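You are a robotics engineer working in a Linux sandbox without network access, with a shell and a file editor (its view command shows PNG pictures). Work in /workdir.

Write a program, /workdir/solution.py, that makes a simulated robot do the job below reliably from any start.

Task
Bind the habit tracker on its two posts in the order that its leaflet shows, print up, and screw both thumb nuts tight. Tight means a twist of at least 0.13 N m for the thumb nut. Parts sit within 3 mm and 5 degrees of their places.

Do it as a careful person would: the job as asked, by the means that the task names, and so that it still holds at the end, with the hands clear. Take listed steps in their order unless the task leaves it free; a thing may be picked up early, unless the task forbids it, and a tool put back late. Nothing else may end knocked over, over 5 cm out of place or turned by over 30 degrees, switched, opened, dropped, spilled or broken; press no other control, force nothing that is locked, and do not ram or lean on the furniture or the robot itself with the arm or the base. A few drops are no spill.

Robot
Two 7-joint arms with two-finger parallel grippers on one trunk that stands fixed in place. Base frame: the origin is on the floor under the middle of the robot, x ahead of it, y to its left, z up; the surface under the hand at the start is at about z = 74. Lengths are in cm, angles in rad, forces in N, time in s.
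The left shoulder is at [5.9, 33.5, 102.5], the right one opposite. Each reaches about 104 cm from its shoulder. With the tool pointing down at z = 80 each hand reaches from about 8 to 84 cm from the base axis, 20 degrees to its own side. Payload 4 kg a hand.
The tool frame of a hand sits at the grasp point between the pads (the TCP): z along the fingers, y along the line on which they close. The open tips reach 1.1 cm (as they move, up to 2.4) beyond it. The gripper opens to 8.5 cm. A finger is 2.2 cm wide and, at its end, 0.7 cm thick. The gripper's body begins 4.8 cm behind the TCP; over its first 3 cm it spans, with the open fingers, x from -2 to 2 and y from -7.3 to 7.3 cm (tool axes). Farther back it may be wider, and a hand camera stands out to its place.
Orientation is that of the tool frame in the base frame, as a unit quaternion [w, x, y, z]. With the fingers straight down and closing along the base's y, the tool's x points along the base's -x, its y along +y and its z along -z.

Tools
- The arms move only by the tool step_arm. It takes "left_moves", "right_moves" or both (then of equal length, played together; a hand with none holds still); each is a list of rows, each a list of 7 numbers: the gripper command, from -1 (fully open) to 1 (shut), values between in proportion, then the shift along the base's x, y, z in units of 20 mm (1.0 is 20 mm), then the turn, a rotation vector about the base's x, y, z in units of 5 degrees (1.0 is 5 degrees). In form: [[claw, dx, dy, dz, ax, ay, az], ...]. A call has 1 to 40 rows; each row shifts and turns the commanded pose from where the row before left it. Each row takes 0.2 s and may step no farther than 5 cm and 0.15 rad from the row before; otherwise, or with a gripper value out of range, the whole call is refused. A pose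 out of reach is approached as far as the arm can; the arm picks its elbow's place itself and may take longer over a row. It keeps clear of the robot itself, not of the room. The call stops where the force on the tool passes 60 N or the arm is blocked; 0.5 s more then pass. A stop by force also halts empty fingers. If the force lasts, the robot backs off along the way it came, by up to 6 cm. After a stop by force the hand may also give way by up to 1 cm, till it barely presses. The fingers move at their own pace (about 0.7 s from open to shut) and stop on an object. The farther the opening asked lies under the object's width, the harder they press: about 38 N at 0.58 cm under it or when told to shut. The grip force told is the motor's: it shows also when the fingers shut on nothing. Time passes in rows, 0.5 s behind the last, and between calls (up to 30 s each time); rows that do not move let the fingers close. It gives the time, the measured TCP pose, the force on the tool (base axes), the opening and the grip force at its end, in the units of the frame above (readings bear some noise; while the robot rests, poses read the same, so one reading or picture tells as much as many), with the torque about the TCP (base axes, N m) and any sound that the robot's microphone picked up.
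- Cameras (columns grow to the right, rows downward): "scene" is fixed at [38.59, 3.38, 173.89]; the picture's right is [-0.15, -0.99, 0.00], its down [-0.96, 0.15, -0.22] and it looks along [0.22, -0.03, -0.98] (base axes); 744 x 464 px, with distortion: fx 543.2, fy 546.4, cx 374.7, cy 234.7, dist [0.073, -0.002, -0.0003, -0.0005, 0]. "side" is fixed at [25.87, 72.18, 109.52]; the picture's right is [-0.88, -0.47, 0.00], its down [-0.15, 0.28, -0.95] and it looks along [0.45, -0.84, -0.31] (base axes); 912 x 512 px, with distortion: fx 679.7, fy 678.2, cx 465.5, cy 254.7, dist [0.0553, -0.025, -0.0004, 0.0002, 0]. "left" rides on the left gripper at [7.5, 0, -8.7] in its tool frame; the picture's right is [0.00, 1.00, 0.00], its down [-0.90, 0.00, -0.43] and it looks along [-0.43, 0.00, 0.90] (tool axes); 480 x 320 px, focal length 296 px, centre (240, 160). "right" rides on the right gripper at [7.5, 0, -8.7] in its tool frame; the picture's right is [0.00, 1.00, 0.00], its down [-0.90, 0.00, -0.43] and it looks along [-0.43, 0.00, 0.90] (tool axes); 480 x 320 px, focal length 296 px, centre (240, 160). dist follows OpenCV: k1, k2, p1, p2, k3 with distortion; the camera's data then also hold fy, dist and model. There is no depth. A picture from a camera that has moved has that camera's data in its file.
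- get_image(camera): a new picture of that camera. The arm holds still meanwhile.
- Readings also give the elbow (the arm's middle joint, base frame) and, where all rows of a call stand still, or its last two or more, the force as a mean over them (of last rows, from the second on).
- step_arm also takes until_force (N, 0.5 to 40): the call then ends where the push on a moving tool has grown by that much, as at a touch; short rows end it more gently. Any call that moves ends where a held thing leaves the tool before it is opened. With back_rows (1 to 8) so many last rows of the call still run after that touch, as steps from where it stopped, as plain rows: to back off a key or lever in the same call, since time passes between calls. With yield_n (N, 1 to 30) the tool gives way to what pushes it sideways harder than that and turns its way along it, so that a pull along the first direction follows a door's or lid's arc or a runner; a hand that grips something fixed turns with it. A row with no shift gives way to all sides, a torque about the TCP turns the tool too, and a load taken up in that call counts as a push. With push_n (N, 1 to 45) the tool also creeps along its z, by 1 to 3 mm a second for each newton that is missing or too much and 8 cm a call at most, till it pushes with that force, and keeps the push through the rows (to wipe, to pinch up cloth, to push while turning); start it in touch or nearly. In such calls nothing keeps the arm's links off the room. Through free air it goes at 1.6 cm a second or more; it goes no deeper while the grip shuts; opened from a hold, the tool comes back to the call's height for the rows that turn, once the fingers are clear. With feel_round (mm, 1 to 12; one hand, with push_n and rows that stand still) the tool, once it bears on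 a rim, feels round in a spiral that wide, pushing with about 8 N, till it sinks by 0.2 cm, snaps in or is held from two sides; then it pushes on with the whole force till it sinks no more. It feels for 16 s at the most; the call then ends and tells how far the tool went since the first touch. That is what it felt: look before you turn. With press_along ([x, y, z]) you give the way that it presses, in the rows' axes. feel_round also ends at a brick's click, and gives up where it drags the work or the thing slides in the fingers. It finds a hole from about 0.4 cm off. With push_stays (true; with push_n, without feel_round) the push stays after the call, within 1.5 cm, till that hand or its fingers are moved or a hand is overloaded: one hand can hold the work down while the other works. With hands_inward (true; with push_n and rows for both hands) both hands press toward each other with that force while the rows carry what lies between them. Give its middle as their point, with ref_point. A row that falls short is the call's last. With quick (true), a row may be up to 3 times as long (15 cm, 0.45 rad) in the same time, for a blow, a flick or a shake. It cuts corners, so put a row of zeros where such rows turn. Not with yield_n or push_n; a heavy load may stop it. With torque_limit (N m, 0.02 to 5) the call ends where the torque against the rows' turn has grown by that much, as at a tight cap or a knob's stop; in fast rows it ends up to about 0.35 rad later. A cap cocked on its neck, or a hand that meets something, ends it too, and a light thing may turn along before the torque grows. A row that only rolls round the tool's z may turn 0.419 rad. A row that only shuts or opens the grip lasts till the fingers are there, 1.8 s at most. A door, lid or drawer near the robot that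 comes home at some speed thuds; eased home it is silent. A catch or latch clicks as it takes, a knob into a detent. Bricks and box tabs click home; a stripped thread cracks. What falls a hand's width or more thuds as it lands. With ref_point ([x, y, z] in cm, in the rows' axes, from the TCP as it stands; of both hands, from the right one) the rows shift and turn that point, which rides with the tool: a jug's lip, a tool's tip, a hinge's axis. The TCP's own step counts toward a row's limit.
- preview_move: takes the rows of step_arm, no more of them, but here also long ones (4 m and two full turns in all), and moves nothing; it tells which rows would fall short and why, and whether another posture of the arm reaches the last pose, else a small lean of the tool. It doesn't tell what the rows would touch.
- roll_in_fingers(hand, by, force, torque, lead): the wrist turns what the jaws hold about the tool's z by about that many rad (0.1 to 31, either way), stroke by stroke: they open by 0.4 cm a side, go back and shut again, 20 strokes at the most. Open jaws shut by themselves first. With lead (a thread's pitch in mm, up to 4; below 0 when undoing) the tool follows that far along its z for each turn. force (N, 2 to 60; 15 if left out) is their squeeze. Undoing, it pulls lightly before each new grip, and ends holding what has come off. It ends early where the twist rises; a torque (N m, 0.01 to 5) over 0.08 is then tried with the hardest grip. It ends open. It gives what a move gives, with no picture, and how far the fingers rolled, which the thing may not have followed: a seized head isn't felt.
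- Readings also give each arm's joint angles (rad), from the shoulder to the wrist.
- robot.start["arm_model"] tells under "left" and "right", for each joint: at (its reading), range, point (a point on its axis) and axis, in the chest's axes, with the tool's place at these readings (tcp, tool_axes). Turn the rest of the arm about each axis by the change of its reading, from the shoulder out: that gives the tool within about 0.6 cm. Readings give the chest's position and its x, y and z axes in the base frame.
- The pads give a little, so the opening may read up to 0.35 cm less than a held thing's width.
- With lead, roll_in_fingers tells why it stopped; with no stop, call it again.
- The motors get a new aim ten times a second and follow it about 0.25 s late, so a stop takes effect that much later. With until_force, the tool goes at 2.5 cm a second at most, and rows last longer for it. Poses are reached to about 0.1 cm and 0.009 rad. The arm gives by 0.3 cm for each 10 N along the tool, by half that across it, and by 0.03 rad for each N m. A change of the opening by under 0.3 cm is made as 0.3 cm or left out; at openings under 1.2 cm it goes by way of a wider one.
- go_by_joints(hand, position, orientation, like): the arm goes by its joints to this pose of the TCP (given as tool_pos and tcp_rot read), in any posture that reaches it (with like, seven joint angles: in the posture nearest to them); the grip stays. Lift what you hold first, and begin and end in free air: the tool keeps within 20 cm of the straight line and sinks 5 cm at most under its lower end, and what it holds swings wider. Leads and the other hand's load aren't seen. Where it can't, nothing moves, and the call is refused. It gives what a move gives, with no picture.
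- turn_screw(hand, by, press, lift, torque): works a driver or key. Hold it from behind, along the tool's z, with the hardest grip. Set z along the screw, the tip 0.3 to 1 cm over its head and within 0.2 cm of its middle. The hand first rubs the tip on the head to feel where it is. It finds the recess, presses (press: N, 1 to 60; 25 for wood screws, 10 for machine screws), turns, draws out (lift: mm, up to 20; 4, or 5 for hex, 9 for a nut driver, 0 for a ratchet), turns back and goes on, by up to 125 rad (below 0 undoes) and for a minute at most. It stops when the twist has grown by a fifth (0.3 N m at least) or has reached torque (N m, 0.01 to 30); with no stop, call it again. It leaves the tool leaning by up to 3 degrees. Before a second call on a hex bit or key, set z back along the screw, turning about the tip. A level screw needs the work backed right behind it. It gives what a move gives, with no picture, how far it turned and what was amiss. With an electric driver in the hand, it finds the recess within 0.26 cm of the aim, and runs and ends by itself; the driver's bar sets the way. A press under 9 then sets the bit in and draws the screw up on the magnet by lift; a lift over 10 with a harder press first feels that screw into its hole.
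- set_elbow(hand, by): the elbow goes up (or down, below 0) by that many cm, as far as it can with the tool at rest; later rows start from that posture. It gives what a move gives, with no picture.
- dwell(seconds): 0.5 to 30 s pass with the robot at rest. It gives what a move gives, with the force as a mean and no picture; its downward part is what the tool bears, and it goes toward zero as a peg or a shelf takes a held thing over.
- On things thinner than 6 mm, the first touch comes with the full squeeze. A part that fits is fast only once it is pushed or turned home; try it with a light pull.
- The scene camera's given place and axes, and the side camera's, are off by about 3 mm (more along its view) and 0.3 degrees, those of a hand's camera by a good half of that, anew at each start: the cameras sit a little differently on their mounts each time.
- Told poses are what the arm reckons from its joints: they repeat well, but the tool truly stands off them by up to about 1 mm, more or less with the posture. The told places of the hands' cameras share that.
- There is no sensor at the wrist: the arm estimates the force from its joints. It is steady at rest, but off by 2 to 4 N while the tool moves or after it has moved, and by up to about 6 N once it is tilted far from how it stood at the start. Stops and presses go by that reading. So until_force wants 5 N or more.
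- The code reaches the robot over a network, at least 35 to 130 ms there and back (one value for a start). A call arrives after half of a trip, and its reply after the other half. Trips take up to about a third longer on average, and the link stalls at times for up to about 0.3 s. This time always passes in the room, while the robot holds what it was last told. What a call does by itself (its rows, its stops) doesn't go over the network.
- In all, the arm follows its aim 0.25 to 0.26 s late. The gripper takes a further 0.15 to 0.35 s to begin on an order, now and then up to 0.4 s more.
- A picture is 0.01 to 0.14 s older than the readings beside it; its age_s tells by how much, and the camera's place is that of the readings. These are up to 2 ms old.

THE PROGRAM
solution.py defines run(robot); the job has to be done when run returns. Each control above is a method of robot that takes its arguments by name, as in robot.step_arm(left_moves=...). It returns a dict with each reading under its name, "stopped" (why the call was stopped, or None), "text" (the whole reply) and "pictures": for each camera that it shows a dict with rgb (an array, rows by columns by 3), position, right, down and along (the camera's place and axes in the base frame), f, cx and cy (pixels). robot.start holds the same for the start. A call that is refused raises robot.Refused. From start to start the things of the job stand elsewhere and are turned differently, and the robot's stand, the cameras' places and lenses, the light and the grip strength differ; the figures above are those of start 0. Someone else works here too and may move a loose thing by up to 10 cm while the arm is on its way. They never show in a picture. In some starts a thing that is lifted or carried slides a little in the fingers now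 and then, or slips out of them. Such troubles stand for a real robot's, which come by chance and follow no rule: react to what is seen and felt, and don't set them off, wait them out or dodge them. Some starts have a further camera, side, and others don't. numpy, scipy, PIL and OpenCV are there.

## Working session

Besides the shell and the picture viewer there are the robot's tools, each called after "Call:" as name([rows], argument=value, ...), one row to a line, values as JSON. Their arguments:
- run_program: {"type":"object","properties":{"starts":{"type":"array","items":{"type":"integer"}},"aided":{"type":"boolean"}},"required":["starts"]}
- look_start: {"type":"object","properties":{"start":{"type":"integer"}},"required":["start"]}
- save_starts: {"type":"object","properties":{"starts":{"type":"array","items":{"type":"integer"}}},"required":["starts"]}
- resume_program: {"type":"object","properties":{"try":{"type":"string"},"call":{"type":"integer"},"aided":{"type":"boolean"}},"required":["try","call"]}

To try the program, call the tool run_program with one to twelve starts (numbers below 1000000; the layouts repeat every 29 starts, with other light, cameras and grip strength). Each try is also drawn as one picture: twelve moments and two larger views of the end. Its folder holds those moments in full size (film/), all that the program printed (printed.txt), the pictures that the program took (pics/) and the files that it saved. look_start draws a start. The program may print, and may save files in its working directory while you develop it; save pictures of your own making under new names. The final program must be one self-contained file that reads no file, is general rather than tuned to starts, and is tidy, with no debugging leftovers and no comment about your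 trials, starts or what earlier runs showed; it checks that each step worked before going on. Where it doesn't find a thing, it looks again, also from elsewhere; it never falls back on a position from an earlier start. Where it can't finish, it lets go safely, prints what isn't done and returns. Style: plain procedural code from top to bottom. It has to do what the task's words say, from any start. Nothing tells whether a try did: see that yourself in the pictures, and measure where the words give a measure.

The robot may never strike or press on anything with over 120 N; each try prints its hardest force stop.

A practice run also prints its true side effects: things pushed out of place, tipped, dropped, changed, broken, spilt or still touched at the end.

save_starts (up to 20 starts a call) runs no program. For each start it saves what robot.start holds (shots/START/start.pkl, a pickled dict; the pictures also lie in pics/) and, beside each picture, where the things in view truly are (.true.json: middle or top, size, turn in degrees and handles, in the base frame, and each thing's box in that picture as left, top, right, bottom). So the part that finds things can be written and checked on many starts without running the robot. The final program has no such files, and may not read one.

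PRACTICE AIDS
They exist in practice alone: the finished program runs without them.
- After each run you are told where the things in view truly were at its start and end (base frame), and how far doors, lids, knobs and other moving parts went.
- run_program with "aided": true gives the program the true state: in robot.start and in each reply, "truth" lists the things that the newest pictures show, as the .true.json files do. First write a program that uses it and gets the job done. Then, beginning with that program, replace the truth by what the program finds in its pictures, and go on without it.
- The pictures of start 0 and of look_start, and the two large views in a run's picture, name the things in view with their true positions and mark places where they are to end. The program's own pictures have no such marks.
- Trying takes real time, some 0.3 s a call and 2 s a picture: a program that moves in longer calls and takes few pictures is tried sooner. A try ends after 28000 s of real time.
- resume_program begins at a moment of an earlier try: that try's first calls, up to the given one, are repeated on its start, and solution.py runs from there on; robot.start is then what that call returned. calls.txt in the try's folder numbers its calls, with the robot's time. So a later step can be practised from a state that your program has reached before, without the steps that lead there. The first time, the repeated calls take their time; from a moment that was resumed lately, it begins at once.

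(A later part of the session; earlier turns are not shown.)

```bash
cd /workdir/dev; cat p1.py
```

```text
"""Bind the habit tracker on its two posts in the leaflet's order and tighten both thumb nuts.

Lengths are in cm and poses are 4 x 4 matrices in the base frame. A sheet's frame lies in the
middle of its upper face, with x toward its holes; a nut's frame lies in its middle, with z along
its thread.
"""
from types import SimpleNamespace

import cv2
import numpy as np
from scipy.optimize import least_squares, linear_sum_assignment
from scipy.spatial.transform import Rotation

LENGTH, HOLE_SPAN, HOLE_RADIUS, BAND = 14.8, 10.0, 0.4, 2.0
POST_HEIGHT, POST_RADIUS, POST_TIP_RADIUS = 4.8, 0.29, 0.205
NUT_RADIUS, NUT_HEIGHT, NUT_BORE = 0.9, 1.2, 0.32
TIP_OVER_SPINE, THREAD_START = 1.1, 0.42
BOARD_HEIGHT, RAIL_HEIGHT = 0.8, 0.8
LEAFLET_WIDTH, LEAFLET_HEIGHT, LEAFLET_LEAN, LEAFLET_LIFT = 42.0, 29.7, 60.0, 0.55
PAD_WIDTH, FULL_GAP = 2.2, 8.5
CAMERA_PLACE, CAMERA_PITCH = (7.5, 0.0, -8.75), 25.6

SIDE = {"left": 1, "right": -1}
TABLE_GUESS = 74.0
WRIST_LENGTH, EASY_REACH, FULL_REACH = 30.95, 70.0, 72.6
GRIP_DEPTH, NUT_GAP = 0.62, 2.8
THREAD_PITCH_MM, TORQUE, LEAST_TORQUE = 1.0, 0.2, 0.16
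LYING, HELD = (0.6, 0.6, 0.8, 6, 4, 4), (0.15, 0.7, 0.3, 6, 3, 1)

BACK, FRONT, SPINE, NUT = "back cover", "front cover", "spine bar", "thumb nut"
SIDE_STEP = (3.0, -3.0)
SEASONS = ("blue", "green", "yellow", "orange")
SHEETS = {
    BACK: SimpleNamespace(colour="navy", width=5.8, thickness=0.3, holes=2.0),
    FRONT: SimpleNamespace(colour="navy", width=5.8, thickness=0.3, holes=2.0),
    SPINE: SimpleNamespace(colour="brass", width=1.6, thickness=0.3, holes=0.0),
    **{f"{c} page block": SimpleNamespace(colour=c, width=5.8, thickness=0.6, holes=2.0) for c in SEASONS},
    **{f"{c} tab card": SimpleNamespace(colour=c, width=5.8, thickness=0.2, holes=2.0) for c in SEASONS},
}


# ---------------------------------------------------------------- geometry

def shift(x=0.0, y=0.0, z=0.0):
    pose = np.eye(4)
    pose[:3, 3] = x, y, z
    return pose


def turn(x=0.0, y=0.0, z=0.0):
    """The pose of a rotation vector, given in degrees."""
    pose = np.eye(4)
    pose[:3, :3] = Rotation.from_rotvec([x, y, z], degrees=True).as_matrix()
    return pose


def nudges(steps):
    """Poses from rows of a shift and a rotation vector in degrees."""
    steps = np.atleast_2d(steps)
    poses = np.tile(np.eye(4), (len(steps), 1, 1))
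    poses[:, :3, :3] = Rotation.from_rotvec(steps[:, 3:], degrees=True).as_matrix()
    poses[:, :3, 3] = steps[:, :3]
    return poses


def place(pose, points):
    """Points of a frame in the base frame; with many poses, one set of points for each."""
    return np.atleast_2d(points) @ np.swapaxes(pose[..., :3, :3], -1, -2) + pose[..., None, :3, 3]


def between(first, second):
    """The second pose as seen from the first."""
    return np.linalg.inv(first) @ second


def heading(pose):
    return np.degrees(np.arctan2(pose[1, 0], pose[0, 0]))


def tilt(pose):
    return np.degrees(np.arccos(np.clip(pose[..., 2, 2], -1, 1)))


def levelled(pose):
    return shift(*pose[:3, 3]) @ turn(z=heading(pose))


def facing_like(pose, other):
    """The pose, or the same turned end for end, whichever is nearer to the other's heading."""
    return pose if pose[:3, 0] @ other[:3, 0] > 0 else pose @ turn(z=180)


def lattice(xs, ys, zs=0.0):
    return np.stack(np.meshgrid(xs, ys, zs, indexing="ij"), -1).reshape(-1, 3).astype(float)


def line(start, end, count):
    """Edge points along a line, each row a point and its tangent."""
    start, end = np.array(start, float), np.array(end, float)
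    points = start + np.outer((np.arange(count) + 0.5) / count, end - start)
    return np.c_[points, np.tile((end - start) / np.linalg.norm(end - start), (count, 1))]


def circle(middle, radius, count):
    """Edge points round a level circle, each row a point and its tangent."""
    angles = np.arange(count) * 2 * np.pi / count
    cos, sin = np.cos(angles), np.sin(angles)
    return np.c_[np.c_[cos, sin, 0 * cos] * radius + middle, -sin, cos, 0 * cos]


def tip_reach(gap):
    """How far the fingertips stand out beyond the tool point at this opening."""
    return np.interp(gap, [0, 1.8, 2.6, 4, 5.84, 6.64, 7.5, 8.5], [2.42, 2.45, 2.42, 2.28, 1.98, 1.78, 1.52, 1.1])


# ---------------------------------------------------------------- pictures

def ramp(values, zero, one):
    return np.clip((values - zero) / (one - zero), 0, 1)


def white_balance(rgb):
    """The gains that make the picture's greys grey; they are its bluest large group of light, pale pixels."""
    pixels = rgb[::3, ::3].reshape(-1, 3) + 1.0
    light = pixels.mean(1)
    pixels = pixels[(light > 0.6 * np.percentile(light, 75)) & (pixels.max(1) < 250)]
    pixels /= pixels.mean(1, keepdims=True)
    pixels = pixels[(np.ptp(pixels, axis=1) < 0.45) & (abs(pixels[:, 1] - 1.02) < 0.08)]
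    if len(pixels) < 200:
        return np.ones(3)
    warmth = pixels[:, 0] - pixels[:, 2]
    middle = np.percentile(warmth, 25, method="nearest")
    for _ in range(4):
        near = abs(warmth - middle) < 0.06
        middle = np.median(warmth[near])
    return 1 / np.median(pixels[near], axis=0)


def colour_maps(rgb, gain):
    """How much each pixel looks like each material. A channel at its limit bends the hue, which is allowed for."""
    smooth = cv2.GaussianBlur(rgb, (0, 0), 0.7)
    burnt = ramp(smooth, 238, 253)
    balanced = smooth * gain
    balanced += burnt * (balanced.max(2, keepdims=True) - balanced)
    hue, saturation, value = cv2.split(cv2.cvtColor(balanced.astype(np.float32), cv2.COLOR_RGB2HSV))
    greys = value[(saturation < 0.12) & (value > 70)]
    value = value / (np.median(greys) if len(greys) > 500 else 150)

    def hues(low, high, soft):
        return ramp(hue - low, -soft, 0) * ramp(hue - high, soft, 0)

    lit = ramp(value, 0.25, 0.4)
    red, green, blue = cv2.split(burnt)
    maps = {
        "blue": hues(206 - 18 * blue, 221, 6) * ramp(saturation + 0.06 * blue, 0.14, 0.27) * ramp(value, 0.4, 0.6),
        "navy": hues(226, 250, 6) * ramp(saturation, 0.1, 0.2) * ramp(value, 1.1, 0.9) * ramp(value, 0.15, 0.3),
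        "green": hues(95, 145, 20) * ramp(saturation + 0.07 * green, 0.1, 0.2) * lit,
        "yellow": hues(46, 68, 5) * ramp(saturation, 0.17, 0.32) * lit,
        "orange": hues(18, 32 + 9 * red, 5) * ramp(saturation + 0.04 * red, 0.36, 0.48) * lit,
        "brass": hues(36, 68, 4) * ramp(saturation + 0.15 * red * ramp(hue, 46, 54), 0.34, 0.46) * ramp(value, 0.15, 0.3),
        "white": ramp(saturation, 0.22, 0.14) * ramp(value, 0.8, 1.4),
        "vivid": saturation * ramp(value, 0.15, 0.35),
        "golden": (balanced[..., :2].min(2) - balanced[..., 2]) / (balanced.max(2) + 20),
        "ink": ramp((1 - smooth / (cv2.morphologyEx(smooth, cv2.MORPH_CLOSE, np.ones((25, 25))) + 1)).max(2), 0.15, 0.4),
    }
    return {colour: image.astype(np.float32) for colour, image in maps.items()}


def make_view(picture, gain=None):
    rgb = picture["rgb"].astype(np.float32)
    gain = white_balance(rgb) if gain is None else gain
    return SimpleNamespace(
        rgb=rgb, gain=gain, maps=colour_maps(rgb, gain), hidden=np.zeros(rgb.shape[:2], np.uint8),
        position=np.array(picture["position"], float),
        axes=np.array([picture["right"], picture["down"], picture["along"]], float),
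        focal=np.array([picture["f"], picture.get("fy", picture["f"])]),
        centre=np.array([picture["cx"], picture["cy"]]) - 0.5, distortion=picture.get("dist"))


def tool_of(view):
    """The pose of the tool that carries this hand camera, which is steadier than the tool's own reading."""
    camera = shift(*view.position)
    camera[:3, :3] = view.axes.T
    return camera @ np.linalg.inv(shift(*CAMERA_PLACE) @ turn(y=-CAMERA_PITCH) @ turn(z=90))


def project(view, points):
    local = (points - view.position) @ view.axes.T
    flat = np.clip(local[..., :2] / np.maximum(local[..., 2:], 0.1), -3, 3)
    if view.distortion is not None:
        k1, k2, p1, p2, k3 = view.distortion
        square = np.minimum((flat ** 2).sum(-1, keepdims=True), 1.5)
        skew = np.array([p2, p1])
        radial = 1 + square * (k1 + square * (k2 + square * k3))
        flat = flat * (radial + 2 * (flat @ skew)[..., None]) + square * skew
    return flat * view.focal + view.centre


def sample(image, pixels, outside=0.0):
    """Values of an image at a table of pixel places."""
    return cv2.remap(image, pixels.astype(np.float32), None, cv2.INTER_LINEAR, borderValue=(outside,) * 3)


def visible(view, pixels):
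    return sample(view.hidden, pixels, 1) == 0


def hide(view, points):
    """Leave whatever lies within the outline of these points out of all measuring."""
    outline = cv2.convexHull(np.round(project(view, points)).astype(np.int32))
    cv2.fillConvexPoly(view.hidden, outline, 1)


def hide_fingers(view, tool, gap):
    tip = tip_reach(gap)
    for side in (-1, 1):
        pad = lattice([-1.15, 1.15], side * (gap / 2 + np.array([-0.05, 0.85])), [tip + 0.08, tip - 3.8])
        back = lattice([-1.0, 1.0], side * (gap / 2 + 2.0), [tip - 1.5, tip - 3.8])
        links = lattice([-1.7, 1.7], side * np.array([gap / 2 - 0.1, gap / 2 + 4.2]), [tip - 3.3, tip - 7])
        hide(view, place(tool, np.r_[pad, back]))
        hide(view, place(tool, links))


# ---------------------------------------------------------------- fitting models to pictures

def colour_score(view, terms, poses):
    """For each pose, the weighted sum of the colours found at the model's points."""
    total = np.zeros(len(poses))
    for colour, weight, points in terms:
        known = np.where(view.hidden, np.float32(0.3), view.maps[colour])
        for first in range(0, len(poses), 8000):
            pixels = project(view, place(poses[first:first + 8000], points))
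            total[first:first + 8000] += weight * sample(known, pixels, 0.3).mean(1)
    return total


def colour_search(view, terms, poses, spread, rounds=10):
    """Breed the best of these poses with ever smaller nudges; gives the winner and its score."""
    random = np.random.default_rng(0)
    lean = tilt(poses[0])
    for shrink in np.geomspace(1, 0.15, rounds):
        scores = colour_score(view, terms, poses) - 0.002 * abs(tilt(poses) - lean)
        order = np.argsort(-scores)[:25]
        best, score = poses[order], scores[order[0]]
        steps = random.normal(size=(20 * len(best), 6)) * spread * shrink
        young = np.tile(best, (20, 1, 1)) @ nudges(steps * [1, 1, 0, 1, 1, 1])
        sight = view.position - young[:, :3, 3]
        young[:, :3, 3] += sight / np.linalg.norm(sight, axis=1, keepdims=True) * steps[:, 2:3]
        poses = np.r_[best, young]
    return best[0], score


def find_edges(view, edges, pose, reach, patch):
    """The strongest step across each edge point: its place, its normal, whether it is in sight, its weight.

    With a patch, only steps out of that patch count, which has to lie to the left of the tangents.
    """
    at = project(view, place(pose, edges[:, :3]))
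    along = project(view, place(pose, edges[:, :3] + 0.01 * edges[:, 3:])) - at
    along /= np.linalg.norm(along, axis=1, keepdims=True) + 1e-9
    normal = along[:, ::-1] * [-1, 1]
    steps = np.arange(-reach - 1, reach + 1.1, 0.5)
    across = at[:, None] + steps[:, None] * normal[:, None]
    if patch is None:
        profile = sum(sample(view.rgb, across + aside * along[:, None]) for aside in (-1, 0, 1)) / 3
        strength = np.linalg.norm(profile[:, 2:] - profile[:, :-2], axis=2) / 20
    else:
        profile = sample(patch, across)
        strength = np.maximum(profile[:, :-2] - profile[:, 2:], 0) / 0.15
    clear = visible(view, across - 2 * normal[:, None]) & visible(view, across + 2 * normal[:, None])
    inner = strength[:, 1:-1]
    peaks = inner * (inner >= strength[:, :-2]) * (inner >= strength[:, 2:]) * clear[:, 2:-2]
    best = np.argmax(peaks * np.exp(-0.7 * (steps[2:-2] / reach) ** 2), axis=1)
    rows = np.arange(len(at))
    before, peak, after = (strength[rows, best + i] for i in range(3))
    offset = steps[best + 2] + 0.25 * np.clip((after - before) / np.maximum(2 * peak - before - after, 1e-6), -1, 1)
    return at + offset[:, None] * normal, normal, clear[:, len(steps) // 2], np.minimum(peaks[rows, best], 1)


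def fit_edges(view, edges, pose, freedom, reaches=(5, 3, 2), patch=None):
    """Move a model, by about its freedom, till its edges lie on those of the picture.

    Gives the pose and the share of the visible edge points that were met.
    """
    step, freedom = np.zeros(6), np.array(freedom, float)
    for reach in reaches:
        found, normal, seen, weight = find_edges(view, edges, pose @ nudges(step * freedom)[0], reach, patch)

        def misses(trial):
            return ((project(view, place(pose @ nudges(trial * freedom)[0], edges[:, :3])) - found) * normal).sum(1)

        step = least_squares(lambda trial: np.r_[misses(trial) * weight, 0.15 * reach * trial], step,
                             loss="cauchy", f_scale=reach / 5, max_nfev=25).x
    met = seen & (weight > 0.3) & (abs(misses(step)) < 1)
    return pose @ nudges(step * freedom)[0], met.sum() / max(seen.sum(), len(edges) / 3)


def patch_of(view, colour):
    """A colour's map with fine print wiped out and its borders softened."""
    closed = cv2.morphologyEx(view.maps[colour], cv2.MORPH_CLOSE, np.ones((5, 5), np.uint8))
    return cv2.GaussianBlur(closed, (0, 0), 1.5)


def spots(view, colour, middle, radius, pitch):
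    """The points of a level grid round a middle at which the picture shows this colour."""
    steps = np.arange(-radius, radius + pitch / 2, pitch)
    points = (lattice(steps, steps) + middle).reshape(len(steps), len(steps), 3)
    pixels = project(view, points)
    return points[(sample(view.maps[colour], pixels) > 0.4) & visible(view, pixels)]


def turned_at(points, headings):
    """A level pose for each of these points with each of these headings."""
    steps = np.zeros((len(points), len(headings), 6))
    steps[..., :3] = points[:, None]
    steps[..., 5] = headings
    return nudges(steps.reshape(-1, 6))


def meeting_point(views, points):
    """Where the lines of sight from these views through these points meet, and by how much they miss it."""
    sights = [(point - view.position) / np.linalg.norm(point - view.position) for view, point in zip(views, points)]
    across = [np.eye(3) - np.outer(sight, sight) for sight in sights]
    middle = np.linalg.lstsq(sum(across), sum(flat @ point for flat, point in zip(across, points)), rcond=None)[0]
    return middle, max(np.linalg.norm(flat @ (middle - point)) for flat, point in zip(across, points))


def camera_error(view, tool, gap):
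    """How far the open pads seem to stand off their place, in tool axes, and how well they fit."""
    edges = []
    for inner, out in ((gap / 2, 1), (-gap / 2, -1)):
        edges += [line([0.55, inner, 1.1], [-0.55, inner, 1.1], 10), line([-1.1, inner, 0.5], [-1.1, inner, -2.3], 14),
                  line([1.02, inner + 0.1 * out, 0.9], [1.02, inner + 0.5 * out, 0.9], 6),
< truncated lines 334-336 >
...], [-0.2, 0, 0.2])]
    pose, share = max(fits, key=lambda fit: fit[1])
    return between(tool, pose)[:3, 3], share


# ---------------------------------------------------------------- the sheets

def coloured_strip(name):
    """From where to where, across it, a sheet has its colour."""
    half = SHEETS[name].width / 2
    return (half - BAND if "block" in name else -half), half


def sheet_terms(name, margin):
    """Where a sheet shows its colour and where, a margin outside it, that colour ends."""
    sheet = SHEETS[name]
    low, high = coloured_strip(name)
    margin = min(margin, (high - low) / 3)
    along, across = np.linspace(-6.9, 6.9, 10), np.linspace(low + 0.4, high - 0.4, 5)

    def rim(out):
        ends = [-LENGTH / 2 - out, LENGTH / 2 + out]
        return np.r_[lattice([low - out, high + out], along), lattice(across, ends)]

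    terms = [(sheet.colour, 0.7, rim(-margin)), (sheet.colour, -0.7, rim(margin))]
    label = lattice([-1.6, -1.1, -0.6], np.linspace(-2.6, 2.6, 4))
    if "block" in name:
        page = lattice([-2.2, -1.0, 0.2], along[::2] + 0.7)
        return terms + [("white", 0.3, page), (sheet.colour, -0.4, page), ("white", -0.1, lattice(high + 1.0, along))]
    if name == SPINE:
        return terms + [("brass", 0.3, lattice(0, along)), ("brass", -0.5, lattice([-1.9, 1.9], along))]
    if name == FRONT:
        return terms + [("white", 0.3, label), ("navy", -0.3, label)]
    label = np.r_[label, -label]
    return terms + [(sheet.colour, 0.3, label), ("white", -0.8 if name == BACK else 0.0, label)]


def hole_places(name):
    return lattice(SHEETS[name].holes, [-HOLE_SPAN / 2, HOLE_SPAN / 2])


def outline(low, high):
    """Edge points counter-clockwise round a strip of a sheet's length."""
    corners = [[high, -LENGTH / 2, 0], [high, LENGTH / 2, 0], [low, LENGTH / 2, 0], [low, -LENGTH / 2, 0]]
    return np.concatenate([line(corners[i], corners[(i + 1) % 4], 16 if i % 2 else 36) for i in range(4)])


def sheet_edges(name):
    half = SHEETS[name].width / 2
    edges = [outline(-half, half)]
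    if "block" in name:
        edges.append(line([half - BAND, -LENGTH / 2, 0], [half - BAND, LENGTH / 2, 0], 36))
    if name != BACK:
        edges += [circle(hole, HOLE_RADIUS, 20) for hole in hole_places(name)]
    return np.concatenate(edges)


def hole_contrast(view, name, pose):
    """How plainly the picture shows holes where this pose puts them."""
    holes = hole_places(name)
    inside = np.concatenate([circle(hole, 0.2, 8)[:, :3] for hole in holes])
    around = np.concatenate([circle(hole, 0.65, 8)[:, :3] for hole in holes])
    pixels = project(view, place(pose, np.r_[inside, around])).reshape(2, -1, 2)
    colours = sample(view.rgb, pixels)
    change = np.linalg.norm(colours[0] - colours[1], axis=1) / (np.linalg.norm(colours[1], axis=1) + 20)
    return (change * visible(view, pixels).all(0)).mean()


def spot_sheet(view, name, middle, radius):
    """The likeliest level pose of a sheet round this middle, and its score."""
    points = spots(view, SHEETS[name].colour, middle, radius, 0.8)
    if len(points) == 0:
        return None, 0.0
    seeds = turned_at(points, np.arange(0, 360, 15)) @ shift(-np.mean(coloured_strip(name)))
    pose, _ = colour_search(view, sheet_terms(name, 0.7), seeds, [0.5, 0.5, 0, 0, 0, 5], 6)
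    return colour_search(view, sheet_terms(name, 0.35), pose[None], [0.3, 0.3, 0, 0, 0, 2], 6)


def measure_sheet(view, name, guess, spread):
    """The pose of a sheet that lies within about this spread of the guess, and how well it fits (0 to 1)."""
    patch, edges = patch_of(view, SHEETS[name].colour), sheet_edges(name)
    random = np.random.default_rng(0)
    best, best_share = guess, 0.0
    for attempt in range(40):
        start = guess
        if attempt > 2:
            start = (best if attempt % 2 else guess) @ nudges(random.normal(size=6) * spread)[0]
        if attempt % 3:
            reaches = (14, 7) if attempt % 3 == 1 else (36, 20, 10, 5)
            start, _ = fit_edges(view, outline(*coloured_strip(name)), start, spread, reaches, patch)
        pose, share = fit_edges(view, edges, start, spread)
        if share > best_share and colour_score(view, sheet_terms(name, 0.5)[:1], pose[None])[0] > 0.3:
            best, best_share = pose, share
        if attempt >= 2 and best_share > 0.88:
            break
    return best, best_share


def locate_sheet(view, name, guess, heights):
    """The pose of a sheet anywhere near a guess, at about one of these heights, and how well it fits (0 to 1)."""
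    fits = [(0.0, 0.0, guess)]
    for height in heights:
        rough, score = spot_sheet(view, name, np.r_[guess[:2, 3], height], 12)
        if score < 0.3:
            continue
        rough = rough if "block" in name or name == FRONT else facing_like(rough, guess)
        for start in (rough, rough @ turn(z=180)) if "tab" in name else (rough,):
            pose, share = measure_sheet(view, name, start, LYING)
            holes = hole_contrast(view, name, pose)
            if colour_score(view, sheet_terms(name, 0.4), pose[None])[0] > 0.45:
                fits.append((share + holes / 4, share, pose))
                if share > 0.88 and holes > 0.2:
                    break
        if max(fit[1] for fit in fits) > 0.88:
            break
    _, share, pose = max(fits, key=lambda fit: fit[0])
    return pose, share


# ---------------------------------------------------------------- posts and nuts

def post_tips(back):
    return place(back, hole_places(BACK) + [0, 0, POST_HEIGHT])


def measure_post(view, tip):
    """The tip of a post seen from nearly above, at its known height, and how clearly it shows (0 to 1)."""
    rim = circle([0, 0, -0.25], POST_RADIUS, 24)[:, :3]
    rings = np.r_[circle([0, 0, 0], POST_TIP_RADIUS, 24)[:, :3], rim[rim[:, :2] @ (view.position - tip)[:2] < 0]]
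    outward = rings * [1, 1, 0] / np.linalg.norm(rings[:, :2], axis=1, keepdims=True)
    places = lattice(np.arange(-0.25, 0.251, 0.01), np.arange(-0.25, 0.251, 0.01)) + tip
    inner, outer = (sample(view.rgb, project(view, places[:, None] + rings + side * outward)) for side in (-0.025, 0.025))
    clearness = np.tanh(np.linalg.norm(inner - outer, axis=2) / 40).mean(1)
    return places[np.argmax(clearness)], clearness.max()


def disc(width):
    return cv2.getStructuringElement(cv2.MORPH_ELLIPSE, (width, width))


def compact(image, length):
    """What stands out of an image and is shorter than this in every direction."""
    ends = [np.round(length / 2 * (1 + np.outer([-1, 1], end))).astype(int) for end in circle([0, 0, 0], 1, 24)[:12, :2]]
    bars = [cv2.line(np.zeros((length + 1, length + 1), np.uint8), *end.tolist(), 1) for end in ends]
    return image - np.max([cv2.morphologyEx(image, cv2.MORPH_OPEN, bar | np.flip(bar)) for bar in bars], axis=0)


def spot_nuts(view, middle, radius):
    """Places of small golden things and of small dark bores round a middle, at its height, the likeliest first."""
    steps = np.arange(-radius, radius, 0.2)
    points = (lattice(steps, steps) + middle).reshape(len(steps), len(steps), 3)
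    pixels = project(view, points)
    clear = visible(view, pixels)
    golden = cv2.morphologyEx(sample(view.maps["golden"], pixels) * clear, cv2.MORPH_CLOSE, disc(5))
    blobs = cv2.GaussianBlur(cv2.morphologyEx(compact(golden, 18), cv2.MORPH_OPEN, disc(5)), (0, 0), 2.5)
    darkness = -np.log(cv2.GaussianBlur(sample(view.rgb, pixels).mean(2), (0, 0), 0.7) + 20)
    bores = cv2.GaussianBlur(cv2.dilate(ramp(compact(darkness, 6), 0.15, 0.6), disc(7)), (0, 0), 1.5)
    score = (blobs + bores * np.minimum(0.06 + blobs, 0.15)) * clear
    peaks = (score > 0.09) & (score == cv2.dilate(score, disc(13)))
    return points[peaks][np.argsort(-score[peaks])]


def measure_upright_nut(view, middle, radius):
    """The pose of an upright nut round this middle, at its height, and how clearly its face shows (0 to 1)."""
    top = [0, 0, NUT_HEIGHT / 2]
    radii = NUT_BORE - 0.08, NUT_BORE + 0.1, NUT_RADIUS - 0.14, NUT_RADIUS + 0.08
    rings = np.concatenate([circle(top, r, 24)[:, :3] for r in radii])
    for span, pitch in ((radius, 0.07), (0.1, 0.02)):
        steps = np.arange(-span, span + pitch / 2, pitch)
        places = lattice(steps, steps) + middle
        pixels = project(view, places[:, None] + rings)
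        colours = sample(view.rgb, pixels).reshape(len(places), len(radii), -1, 3)
        light = np.linalg.norm(colours[:, 1:3], axis=3).mean((1, 2), keepdims=True) + 20
        bore, blots, rim = np.tanh(4 * np.linalg.norm(np.diff(colours, axis=1), axis=3) / light).mean(2).T
        golden = ramp(sample(view.maps["golden"], pixels), 0.05, 0.15).reshape(colours.shape[:3]).mean(2)
        in_sight = visible(view, pixels).reshape(colours.shape[:3]).mean(2)
        clearness = (0.6 * bore + 0.4 * rim - 0.5 * blots) * golden[:, :3].max(1) * in_sight[:, :2].mean(1)
        middle = places[np.argmax(clearness)]
    edges = np.r_[circle(top, NUT_BORE, 32), circle(top, NUT_RADIUS - 0.02, 32)]
    return fit_edges(view, edges, shift(*middle), [0.05, 0.05, 0, 0, 0, 0], (2,))[0], clearness.max()


def lying_nut_edges(view, pose):
    """The rims, the bore and the flanks of a nut as far as this view can show them."""
    eye = between(pose, shift(*view.position))[:3, 3]
    aside = np.cross([0, 0, 1], eye)
    aside *= (NUT_RADIUS - 0.02) / np.linalg.norm(aside)
    edges = [line(side * aside - [0, 0, 0.5], side * aside + [0, 0, 0.5], 6) for side in (-1, 1)]
    for end in (-1, 1):
        rim = circle([0, 0, end * NUT_HEIGHT / 2], NUT_RADIUS - 0.02, 36)
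        if end * eye[2] > 0.25 * np.linalg.norm(eye):
            edges += [rim, circle([0, 0, end * NUT_HEIGHT / 2], NUT_BORE, 20)]
        else:
            edges.append(rim[rim[:, :2] @ eye[:2] > NUT_RADIUS ** 2])
    return np.concatenate(edges)


def measure_lying_nut(view, middle, radius):
    """The pose of a nut on its side round this middle, told by its knurl, and how well it fits (0 to 1)."""
    best, best_share = shift(*middle), 0.0
    flank = circle([0, 0, 0], NUT_RADIUS, 90)[:, :3]
    for spot in spot_nuts(view, middle, radius + 2)[:2]:
        starts = spot + np.r_[[[0, 0, 0]], circle([0, 0, 0], 0.35, 4)[:, :3]]
        for pose in turned_at(starts, np.arange(0, 180, 22.5)) @ turn(y=90):
            for reaches in ((6, 4), (3, 2)):
                pose, share = fit_edges(view, lying_nut_edges(view, pose), pose, [0.4, 0.4, 0.4, 15, 3, 0], reaches)
            if share > best_share and np.linalg.norm(pose[:3, 3] - middle) < radius + 1:
                facing = flank @ between(pose, shift(*view.position))[:3, 3]
                pixels = project(view, place(pose, flank[facing > 0.7 * facing.max()]))[None]
                light = sample(view.rgb, pixels)[0].mean(1)
                if np.median(sample(view.maps["golden"], pixels)) > 0.15 and light.std() > 0.07 * light.mean():
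                    best, best_share = pose, share
    return best, best_share


def measure_nut(view, middle, radius):
    """The pose of a loose nut round this middle, upright or on its side, or None."""
    pose, clearness = measure_upright_nut(view, middle, radius)
    if clearness > 0.55:
        return pose
    pose, share = measure_lying_nut(view, middle, radius)
    return pose if share > 0.8 else None


# ---------------------------------------------------------------- the leaflet
# Its frame lies in the middle of its lower edge, with x up the sheet and y to the reader's left.

def cell_point(step, down, left):
    """A point of a step's cell, counted from the middle of the cell's upper edge, along the drawings' slant."""
    row, column = divmod(step - 1, 5)
    points = lattice(26.9 - 8.75 * row - np.atleast_1d(down), left)
    return points + np.outer(points[:, 1], [0.28, 0, 0]) + [0, 16.1 - 8.05 * column, 0]


def spot_leaflet(view, middle, facing):
    """The pose of the leaflet, which stands on the table round this middle, and how well it fits."""
    drawn = np.concatenate([cell_point(step, [3.7, 6.6], [-2, 0, 2]) for step in range(2, 13)])
    large = np.r_[lattice([3.2, 5, 6.2], [-9.5, -18]), lattice([3.5, 5.5], [-5, -2, 1]), lattice(28.4, [0, 4, 8, 15, 18])]
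    blank = np.concatenate([np.r_[cell_point(step, 2.2, [-2, -0.5]), cell_point(step, 8.6, [2, 3])] for step in range(1, 11)])
    margin = np.r_[lattice(28.4, [-5, -9, -13, -17]), lattice(1.6, [-10, -13, -16, -19])]
    terms = [("ink", 0.6, drawn), ("ink", 0.4, large), ("ink", -0.7, blank), ("ink", -0.3, margin)]
    feet = lattice(np.arange(-24, 24, 1.2), np.arange(-36, 36, 1.5)) + middle + [0, 0, LEAFLET_LIFT]
    seeds = turned_at(feet, facing + np.arange(-35, 36, 7)) @ turn(y=-LEAFLET_LEAN)
    pose, score = colour_search(view, terms, seeds, [0.5, 0.8, 1.0, 3, 1.5, 1.5], 12)
    corners = lattice([0, LEAFLET_HEIGHT], [-LEAFLET_WIDTH / 2, LEAFLET_WIDTH / 2])[[0, 2, 3, 1]]
    edges = np.concatenate([line(corners[i - 1], corners[i], 30) for i in range(4)])
    paper = cv2.GaussianBlur(cv2.morphologyEx(view.rgb[..., 2], cv2.MORPH_CLOSE, np.ones((5, 5))), (0, 0), 1) / 80
    return fit_edges(view, edges, pose, [0.5, 0.5, 1, 2, 2, 1], (7, 4, 2), paper)[0], score


def read_leaflet(view, leaflet):
    """The sheets in the order of the leaflet's steps, or None where a drawing is unclear."""
    def colours(step, down, left):
        pixels = project(view, place(leaflet, cell_point(step, down, left))).reshape(np.size(down), -1, 2)
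        return np.median(sample(view.rgb, pixels), axis=1), visible(view, pixels).all()

    names = [name for name in SHEETS if name != BACK]
    hue_of = {"blue": 217, "green": 110, "yellow": 47, "orange": 23, "brass": 38}
    costs = np.zeros((len(names), len(names)))
    for row, step in enumerate(range(2, 2 + len(names))):
        paper = colours(step, [1.7, 2.1, 2.5], np.linspace(-1.5, 1, 5))[0].max(0)
        downs = np.arange(2.6, 4.5, 0.1)
        across, clear = colours(step, downs, np.linspace(-2.4, 1.4, 15))
        if not clear:
            return None
        ink = 1 - (across / paper).min(1)
        top = downs[np.argmax(ink > 0.55 * ink.max())]
        rim = colours(step, top + 0.3, np.linspace(-2.4, 1.4, 15))[0][0] / paper
        body = colours(step, top + 1.25, np.linspace(-1.6, 2.4, 15))[0][0] / paper
        hue, _, value = cv2.cvtColor(rim[None, None].astype(np.float32), cv2.COLOR_RGB2HSV)[0, 0]
        dark, filled = ramp(value, 0.55, 0.4), ramp(np.ptp(body) / (np.ptp(rim) + 0.02), 0.4, 0.8)
        for column, name in enumerate(names):
            if name == FRONT:
                costs[row, column] = 2 * (1 - dark)
            else:
                off_hue = abs(hue - hue_of[SHEETS[name].colour])
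                costs[row, column] = 2 * dark + min(off_hue / 25, 3) + 2 * abs(filled - ("tab" in name))
    rows, columns = linear_sum_assignment(costs)
    return [names[column] for column in columns] if costs[rows, columns].max() < 1.3 else None
```

```bash
cd /workdir/dev; cat ed.py; cat hooks.py | head -120; cat x4.py; cat build.sh; cat mkstate.py
```

```text
def sub(s,a,b,new):
    i=s.index(a); j=s.index(b,i); return s[:i]+new+s[j:]
def rep(s,a,b):
    assert s.count(a)==1,(a,s.count(a)); return s.replace(a,b)


# ======== practice-only logging
import sys as _sys, pickle as _pickle, traceback as _tb
_S = SimpleNamespace(n=0, rig=None, truth=None, calls=0)
def _p(T): return '(%.2f %.2f %.2f h%.1f t%.1f)' % (*T[:3, 3], heading(T), min(tilt(T), 180 - tilt(T)))
def _f(x):
    if isinstance(x, np.ndarray) and x.shape == (4, 4): return _p(x)
    if isinstance(x, np.ndarray): return str(np.round(x, 2).tolist())[:90]
    if isinstance(x, (float, np.floating)): return '%.2f' % x
    if isinstance(x, (tuple, list)): return '[' + ' '.join(_f(y) for y in x[:10]) + ']'
    if isinstance(x, SimpleNamespace): return '_'
    return str(x)
def _log(*a): print('%6.1f c%d' % (_S.rig.now['time_s'] if _S.rig else 0, _S.calls), *a, file=_S.file)
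def _wrap(name, before=False):
    if name not in globals(): return
    fn = globals()[name]
    def g(*a, **k):
        if a and isinstance(a[0], SimpleNamespace) and hasattr(a[0], 'robot'): _S.rig = a[0]
        if before: _log('>>', name, *[_f(x) for x in a[1:]])
        r = fn(*a, **k)
        if name == 'move':
            h = a[1]; now = a[0].now
            if not r: _log('!! move', h, 'to', _p(a[2]), 'at', _p(a[0].goal[h]), (now['stopped'] or '').replace('stopped in ', '').replace('the force on the tool changed by as much as was asked','TOUCH').split('; the commanded')[0], now[h + '_force'], 'gap', now[h + '_finger_gap'], 'elbow', now[h + '_elbow'])
            if now['right_elbow'][1] < -30.5 and h == 'right': _log('elbow', now['right_elbow'])
            return r
        if name == 'stations' and len(r) == 1: return r
        _log('  ', name, *([] if before else [_f(x) for x in a[1:3]]), '->', _f(r))
        return r
    globals()[name] = g
for _n in ('stack_sheet', 'fasten_nut', 'pick_sheet', 'thread_sheet', 'inspect_sheet', 'inspect_back', 'learn_order', 'inspect_nut', 'pick_nut', 'seat_nut', 'tighten', 'stand_up', 'shove_sheet'): _wrap(_n, True)
for _n in ("move", 'measure_sheet', 'camera_error', 'spot_leaflet', 'spot_sheet', 'plan_sheet', 'is_stacked', 'measure_post', 'plan_nut', 'nut_on_post', 'measure_nut_hold', 'grip', 'stations', 'free_spot', 'meeting_point', 'lower_nut', 'measure_upright_nut', 'measure_lying_nut'): _wrap(_n)
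_look = look
def look(rig, camera):
    v = _look(rig, camera); _S.n += 1
    _pickle.dump(dict(rgb=v.rgb.astype(np.uint8), truth=_S.truth, view={k: x for k, x in vars(v).items() if k not in ('rgb', 'maps', 'hidden')}, hidden=np.packbits(v.hidden), cam=camera,
                      now={k: x for k, x in rig.now.items() if k not in ('pictures', 'truth')}, state={k: x for k, x in vars(rig).items() if k not in ('robot', 'now')}), open('v%03d_%s.pkl' % (_S.n, camera), 'wb'))
    _log('   look', _S.n, camera, _p(v.tool) if camera in SIDE else '', [(x['centre'], x['tilt']) for x in _S.truth or [] if 'nut' in x['name']] if rig.stacked > 3.7 else '')
    return v
class _R:
    def __init__(s, r): s._r = r
    def __getattr__(s, n):
        x = getattr(s._r, n)
        if n in ('start', 'Refused') or not callable(x): return x
        def g(*a, **k):
            _S.calls += 1
            r = x(*a, **k)
            if n == 'go_by_joints': _log('   tuck', k['hand'], r[k['hand'] + '_joint angles'], r[k['hand'] + '_elbow'], r['stopped'])
            if n == 'get_image': _S.truth = r.get('truth')
            if n == 'roll_in_fingers' or 'feel_round' in k or 'torque_limit' in k: _log('  ', n, {a: b for a, b in k.items() if 'moves' not in a}, r['stopped'], r.get('fingers rolled'), r.get('strokes'), r[k.get('hand', 'right') + '_tool_pos'], r[k.get('hand', 'right') + '_force'])
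            elif any(w in r.get('text', '') for w in ('thud', 'crack', 'click')): _log('!! sound', [l for l in r['text'].split('\n') if any(w in l for w in ('thud', 'crack', 'click'))])
            return r
        return g
_run = run
def run(robot):
    _S.file = open('log.txt', 'w', buffering=1)
    try: globals().get('_test', _run)(_R(robot))
    except Exception: _tb.print_exc(file=_S.file); print('EXCEPTION', _tb.format_exc()[-600:])
    _log('end')
import base64
_STATE=_pickle.loads(base64.b64decode(b'gASVrQ4AAAAAAAB9lCiMBGdvYWyUfZQojARsZWZ0lIwWbnVtcHkuX2NvcmUubXVsdGlhcnJheZSMDF9yZWNvbnN0cnVjdJSTlIwFbnVtcHmUjAduZGFycmF5lJOUSwCFlEMBYpSHlFKUKEsBSwRLBIaUaAeMBWR0eXBllJOUjAJmOJSJiIeUUpQoSwOMATyUTk5OSv////9K/////0sAdJRiiUOAhrx/KETj7j8zbaMBvAVyP8EQhnp6udA/v7fV3FdbUUDk3qeLH25wPwAAAAAAAPC/4/jGC9yrXT+NaWvZelMDQMEQhnp6udA/U7m4jQbwRr+FvH8oROPuv7nwPVqh71RAAAAAAAAAAAAAAAAAAAAAAAAAAAAAAAAAAAAAAAAA8D+UdJRijAVyaWdodJRoBmgJSwCFlGgLh5RSlChLAUsESwSGlGgTiUOAAAAAAAAAsLwAAAAAAADwPwdcFDMmpmE5AAAAAAAAQUAAAAAAAADwPwAAAAAAALA8B1wUMyamobwAAAAAAAA1wAdcFDMmpqG8AAAAAAAAAAAAAAAAAADwvwAAAAAAwFdAAAAAAAAAAAAAAAAAAAAAAAAAAAAAAAAAAAAAAAAA8D+UdJRidYwEY2xhd5R9lChoA0c/8AAAAAAAAGgYRz/V1dXV1dXWdYwEbG9hZJRoA0c//MzMzMzMzYaUjAhzaG91bGRlcpR9lChoA2gGaAlLAIWUaAuHlFKUKEsBSwOFlGgTiUMYwcjLmligF0Dtt3aiJMRAQB+F61G4nllAlHSUYmgYaAZoCUsAhZRoC4eUUpQoSwFLA4WUaBOJQxjac5maBO8XQPT3UnjQxEDAH4XrUbieWUCUdJRidYwNcmVhZGluZ19lcnJvcpR9lChoA2gGaAlLAIWUaAuHlFKUKEsBSwOFlGgTiUMYAEArgDARsD+AU34kXa+6PwDgMzezhaG/lHSUYmgYaAZoCUsAhZRoC4eUUpQoSwFLA4WUaBOJQxgAdK2311ayvwDN7ENwga+/ACBOaHHekD+UdJRidYwMY2FtZXJhX2Vycm9ylH2UKGgDaAZoCUsAhZRoC4eUUpQoSwFLA4WUaBOJQxiADo/siFXDPwCQTb7mobM/AF4jpvGWyr+UdJRiaBhoBmgJSwCFlGgLh5RSlChLAUsDhZRoE4lDGACeVmxggKq/APCgY2HYsD8AFfZR5YTTv5R0lGJ1jARnYWlulH2UKGgDaAZoCUsAhZRoC4eUUpQoSwFLA4WUaBCMAmY0lImIh5RSlChLA2gUTk5OSv////9K/////0sAdJRiiUMM0+Z9P+QVez/wr4M/lHSUYmgYaAZoCUsAhZRoC4eUUpQoSwFLA4WUaFWJQwxh9X0/Pd16P07Ngz+UdJRidYwFYm9hcmSUaASMBnNjYWxhcpSTlGgQjAJmOJSJiIeUUpQoSwNoFE5OTkr/////Sv////9LAHSUYkMIVVB3/+e6UkCUhpRSlIwHbGVhZmxldJRoBmgJSwCFlGgLh5RSlChLAUsESwSGlGgTiUOA8pD1O+kD4D+KOAJJ+dWyP7vb9LWPmuu/paisLgOLVUC5zh1UnH6mv05nzfOG6e8/8BQT0COArj9yE4h9Ffz3v+rxjhUVq+s/OsXCDbiOgD9fapA6JRPgP7g5es1Qs1JAAAAAAAAAAAAAAAAAAAAAAAAAAAAAAAAAAAAAAAAA8D+UdJRijARiYWNrlH2UKGgDaAZoCUsAhZRoC4eUUpQoSwFLBEsEhpRoE4lDgIXcjP3s/+8/m75+ZvjwY78AAAAAAAAAAOg3lEL181BAnL5+ZvjwYz+F3Iz97P/vPwAAAAAAAAAA4g7/c6W1BMAAAAAAAAAAAAAAAAAAAAAAAAAAAAAA8D8VbpE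RCdNSQAAAAAAAAAAAAAAAAAAAAAAAAAAAAAAAAAAAAAAAAPA/lHSUYmgYaAZoCUsAhZRoC4eUUpQoSwFLBEsEhpRoE4lDgGg1gei9/+8/dPV2S0olgL8AAAAAAAAAAKC6Qt0hAFFAc/V2S0olgD9oNYHovf/vPwAAAAAAAAAA9mRiL9phAsAAAAAAAAAAAAAAAAAAAAAAAAAAAAAA8D/7mMNTLclSQAAAAAAAAAAAAAAAAAAAAAAAAAAAAAAAAAAAAAAAAPA/lHSUYnWMBHNlZW6UfZQojApiYWNrIGNvdmVylGgGaAlLAIWUaAuHlFKUKEsBSwRLBIaUaBOJQ4AhXUNlzf/vP/RIBD1ddHy/AAAAAAAAAAAFxf7Ov/9QQPRIBD1ddHw/Il1DZc3/7z8AAAAAAAAAANYtckSPZgLAAAAAAAAAAAAAAAAAAAAAAAAAAAAAAPA/1BxGmczIUkAAAAAAAAAAAAAAAAAAAAAAAAAAAAAAAAAAAAAAAADwP5R0lGKMC2Zyb250IGNvdmVylGgGaAlLAIWUaAuHlFKUKEsBSwRLBIaUaBOJQ4AlYmsG4P/vP5YLV0R4LXC/WdU/NXKrbr90Bqj10wBRQBLl5xI2OnA/btWiluP/7z+70YXetZJqP2Pzk3kL/gLAU7H6gXqQbj//d3vht7Fqv0m/6UTm/+8/WP2c/0ueU0AAAAAAAAAAAAAAAAAAAAAAAAAAAAAAAAAAAAAAAADwP5R0lGKMD2JsdWUgcGFnZSBibG9ja5RoBmgJSwCFlGgLh5RSlChLAUsESwSGlGgTiUOATZRpu8r/7z/yRPmkNA5yv5FupAd07nE/T4EHdWbzUEANeuSJzexxPzp7odun/+8/HFGOKEm8fT+PxtDUKfoEwPaAYk7fD3K/SVT+oRiofb8Ww6GjtP/vPwxSwIkD9lJAAAAAAAAAAAAAAAAAAAAAAAAAAAAAAAAAAAAAAAAA8D+UdJRijBBncmVlbiBwYWdlIGJsb2NrlGgGaAlLAIWUaAuHlFKUKEsBSwRLBIaUaBOJQ4Au9HscKf/vP/SUXY68VIC/LtuvaNhFhz/5Tg0JZ/pQQFvE9YLMKIA/PCZKfXj/7z9Lmjy4DVB+P2Z1dkqb4ATA0FSFJ3lkh78tw8lZVfF9v2doYCc//+8/9R8wa6mIU0AAAAAAAAAAAAAAAAAAAAAAAAAAAAAAAAAAAAAAAADwP5R0lGKMEXllbGxvdyBwYWdlIGJsb2NrlGgGaAlLAIWUaAuHlFKUKEsBSwRLBIaUaBOJQ4AfmdqBXv/vP7PggGjV5GC/l5SyBO0EiD9KiiuC1vpQQJHxF4IBe2A/cFGidNv/7z/wpH9bVqpxP6eRpCdNSgTARzc5j44JiL81L3SsTZFxv3fkqkFc/+8/hwwMvZBbU0AAAAAAAAAAAAAAAAAAAAAAAAAAAAAAAAAAAAAAAADwP5R0lGKMEW9yYW5nZSBwYWdlIGJsb2NrlGgGaAlLAIWUaAuHlFKUKEsBSwRLBIaUaBOJQ4CFHVxncP/vPw5NdFGFtHC/uLUWEyZLhT+houCToPRQQBV0eCCNd3A/FRjeScH/7z8XAOE6ePd2P/XiudDycATAWck3tQpXhb8NS6jkTst2vyaYKqxt/+8/MWodtA8pU0AAAAAAAAAAAAAAAAAAAAAAAAAAAAAAAAAAAAAAAADwP5R0lGKMDWJsdWUgdGFiIGNhcmSUaAZoCUsAhZRoC4eUUpQoSwFLBEsEhpRoE4lDgNfhdIPI/+8/2QlqvIMmfb9WP+EvDE9TvwAIVmOyAlFA0OcDkHAkfT+kJeEOx//vP7JJyymmcFu/OEVeQ2d4AsA6gdIt6YBTP6q3h+dMTVs/pZs2mvv/7z+ozEGDdvpSQAAAAAAAAAAAAAAAAAAAAAAAAAAAAAAAAAAAAAAAAPA/lHSUYowOZ3JlZW4gdGFiIGNhcmSUaAZoCUsAhZRoC4eUUpQoSwFLBEsEhpRoE4lDgHdvlq0d/+8/exZ9GCmBhL8xsWa2O++FvxsKQM+cA1FAoAEBQGuPhD98VhTnjv/vP0rkIzrAYmQ/wklFcuw8AsAeNkNy3+GFPzw6zYOuQ2W/ZfHVOIH/7z9yHIVu0oxTQAAAAAAAAAAAAAAAAAAAAAAAAAAAAAAAAAAAAAAAAPA/lHSUYowPeWVsbG93IHRhYiBjYXJklGgGaAlLAIWUaAuHlFKUKEsBSwRLBIaUaBOJQ4Ajwkw55P/vP9mhv+kGJki/dI1M+xKCdD+S1xeKRP1QQDWa4tEp40w/sgAWrY/87z/hEhdFTKOdv7X3g6reRwLArrwaSIJpdL8Rtgp2XKSdP10kDx13/O8/rh8xqaBsU0AAAAAAAAAAAAAAAAAAAAAAAAAAAAAAAAAAAAA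AAADwP5R0lGKMD29yYW5nZSB0YWIgY2FyZJRoBmgJSwCFlGgLh5RSlChLAUsESwSGlGgTiUOAGnWhXpT/7z9h7lRNWep9v7rjUmqdgHw/jOruC0v/UEAR1ecQRPF9PzwVwCbG/+8/8SuX6NM+Tr+W0Rhf94cCwO/M8epZeXy/FfRpQifpTz+mOvBUzP/vPwaRGkUgKlNAAAAAAAAAAAAAAAAAAAAAAAAAAAAAAAAAAAAAAAAA8D+UdJRijAlzcGluZSBiYXKUaAZoCUsAhZRoC4eUUpQoSwFLBEsEhpRoE4lDgCvgScux/u8/r2SYp+uQhr9F4iXhubOMP+Su4gbfhFFAHDk9TIXhhT+qimf8OP3vP8Ln3fCwS5g/ZogHPVu0AsBF1lJcTjqNvwhksiN0I5i/xWzYneP87z/9BDMgaK1TQAAAAAAAAAAAAAAAAAAAAAAAAAAAAAAAAAAAAAAAAPA/lHSUYowJdGh1bWIgbnV0lGgGaAlLAIWUaAuHlFKUKEsBSwRLBIaUaBOJQ4AAAAAAAADwPwAAAAAAAAAAAAAAAAAAAADQjFs7tq5NQAAAAAAAAAAAAAAAAAAA8D8AAAAAAAAAAJQpKGt7GiVAAAAAAAAAAAAAAAAAAAAAAAAAAAAAAPA/aOiaRF7bUkAAAAAAAAAAAAAAAAAAAAAAAAAAAAAAAAAAAAAAAADwP5R0lGJ1jAdzdGFja2VklEdADmZmZmZmZnUu'))

def _rig(robot):
    rig = SimpleNamespace(**_STATE); rig.robot = robot; rig.now = robot.start; _S.rig = rig
    for hand in SIDE:
        rig.goal[hand] = reported_pose(rig, hand)
        rig.claw[hand] = float(np.clip(1 - 2 * rig.now[hand + "_finger_gap"] / FULL_GAP, -1, 1))
    return rig
def _nuts():
    t = _S.truth['things'] if isinstance(_S.truth, dict) else _S.truth
    return [(x['centre'], x['yaw'], x['tilt']) for x in t if 'nut' in x['name']]

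def _test(robot):
    rig=_rig(robot); h='left'; rig.claw[h]=1.0
    tip=np.array([69.87,2.42,80.1])
    release(rig)
    print(nut_on_post(rig,h,np.r_[tip[:2],79.8]), _nuts())
    hold=nut_grip(270,0); tool=shift(*tip[:2],79.65)@hold
    grip(rig,h,NUT_GAP); travel(rig,h,shift(z=2.3)@tool); feel_to(rig,h,tool); grip(rig,h,1.4)
    for i in range(2):
        rig.now=robot.roll_in_fingers(hand=h,by=8,force=20,torque=0.2,lead=1.0 if i else 0.3); print(rig.now['text'][-400:])
    rig.goal[h]=reported_pose(rig,h); rig.claw[h]=claw_for(NUT_GAP); rise(rig,h,3); look(rig,h); print(_nuts())
#!/bin/sh
cd /workdir/dev; cat p1.py p2.py p3.py $( [ -f p3b.py ] && echo p3b.py ) p4.py > core.py
if [ "$1" = final ]; then cp core.py ../solution.py; else cat core.py hooks.py $1 > ../solution.py; fi
python -c "import ast;ast.parse(open('/workdir/solution.py').read())" && wc -l core.py
# usage: mkstate.py RUN [N]  -> prints python source that rebuilds the rig from a saved look
import sys,glob,pickle,base64
fs=sorted(glob.glob(f'/workdir/runs/{sys.argv[1]}/v*.pkl'))
f=fs[-1] if len(sys.argv)<3 else [x for x in fs if f'v{int(sys.argv[2]):03d}' in x][0]
st=pickle.load(open(f,'rb'))['state']
print('import base64\n_STATE=_pickle.loads(base64.b64decode(%r))'%base64.b64encode(pickle.dumps(st)))
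print('''
def _rig(robot):
    rig = SimpleNamespace(**_STATE); rig.robot = robot; rig.now = robot.start; _S.rig = rig
    for hand in SIDE:
        rig.goal[hand] = reported_pose(rig, hand)
        rig.claw[hand] = float(np.clip(1 - 2 * rig.now[hand + "_finger_gap"] / FULL_GAP, -1, 1))
    return rig
def _nuts():
    t = _S.truth['things'] if isinstance(_S.truth, dict) else _S.truth
    return [(x['centre'], x['yaw'], x['tilt']) for x in t if 'nut' in x['name']]
''')
```

```bash
cd /workdir/dev; grep -n -A14 'stand_up' ../runs/018_start25/log.txt | cut -c1-200 | head -60
```

```text
383: 625.0 c300 >> stand_up _ (81.61 6.53 74.95 h0.5 t89.8) []
384- 630.4 c303    look 75 left (59.96 12.16 87.08 h-90.0 t0.4) [([69.9, -7.3, 79.5], 0), ([81.6, 6.7, 74.9], 90)]
385- 630.4 c303    free_spot left -> [59.91, 10.64, 74.84]
386- 630.4 c303 >> pick_nut left (81.61 6.53 74.95 h0.5 t89.8) (80.47 6.55 76.92 h-1.3 t30.0)
387- 637.5 c306    grip left 2.80 -> 2.80
388- 637.5 c307    look 76 left (80.48 6.65 83.34 h-1.2 t30.0) [([69.9, -7.3, 79.5], 0), ([81.6, 6.7, 74.9], 90)]
389- 637.5 c307    measure_upright_nut [81.61, 6.53, 74.95] 0.80 -> [(81.24 6.33 74.95 h0.0 t0.0) 0.41]
390- 637.5 c307    measure_lying_nut [81.61, 6.53, 74.95] 0.80 -> [(81.66 6.54 75.46 h-1.6 t89.1) 1.00]
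391- 645.2 c310    grip left 0.00 -> 1.84
392- 646.2 c311    pick_nut -> True
393- 659.9 c316 !! move left to (58.50 10.64 74.12 h180.0 t35.0) at (58.46 10.62 77.60 h180.0 t35.2) row 8 (left hand): TOUCH [-1.0, -0.3, -0.2] gap 1.84 elbow [25.5, 8.11, 130.3]
394- 661.7 c318    grip left 2.80 -> 2.84
395- 665.1 c320    grip left 8.50 -> 8.48
396: 665.1 c320    stand_up -> None
397- 665.1 c320 >> inspect_nut [59.91, 10.64, 75.74]
398- 669.7 c322    look 77 left (63.37 12.81 85.13 h-89.8 t0.0) [([69.9, -7.3, 79.5], 0), ([59.5, 10.7, 75.4], 180)]
399- 669.7 c322    measure_upright_nut [59.91, 10.64, 75.74] 3.00 -> [(59.43 10.47 75.74 h0.0 t0.0) 0.92]
400- 671.8 c324    look 78 left (56.51 12.90 85.12 h-89.8 t0.3) [([69.9, -7.3, 79.5], 0), ([59.5, 10.7, 75.4], 180)]
401- 671.8 c324    measure_upright_nut [59.43, 10.47, 75.74] 1.60 -> [(59.32 10.47 75.74 h0.0 t0.0) 0.89]
402- 671.8 c324    meeting_point [[59.43, 10.47, 75.74] [59.32, 10.47, 75.74]] -> [[59.36, 10.55, 75.43] 0.00]
403- 671.8 c324    inspect_nut -> [_ (59.36 10.55 75.43 h0.0 t0.0)]
404- 671.8 c324    plan_nut 1 _ -> [left (59.03 10.74 77.78 h-30.0 t15.0) (-0.38 0.00 2.35 h-0.0 t15.0)]
405- 671.8 c324 >> pick_nut left (59.36 10.55 75.43 h0.0 t0.0) (59.03 10.74 77.78 h-30.0 t15.0)
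406- 676.2 c326    grip left 2.80 -> 2.80
407- 676.2 c327    look 79 left (58.98 10.70 83.98 h-29.9 t14.9) [([69.9, -7.3, 79.5], 0), ([59.5, 10.7, 75.4], 180)]
408- 676.2 c327    measure_upright_nut [59.36, 10.55, 75.43] 0.80 -> [(59.39 10.51 75.43 h0.0 t0.0) 0.87]
409- 683.6 c330    grip left 0.00 -> 1.80
410- 684.7 c331    pick_nut -> True
```

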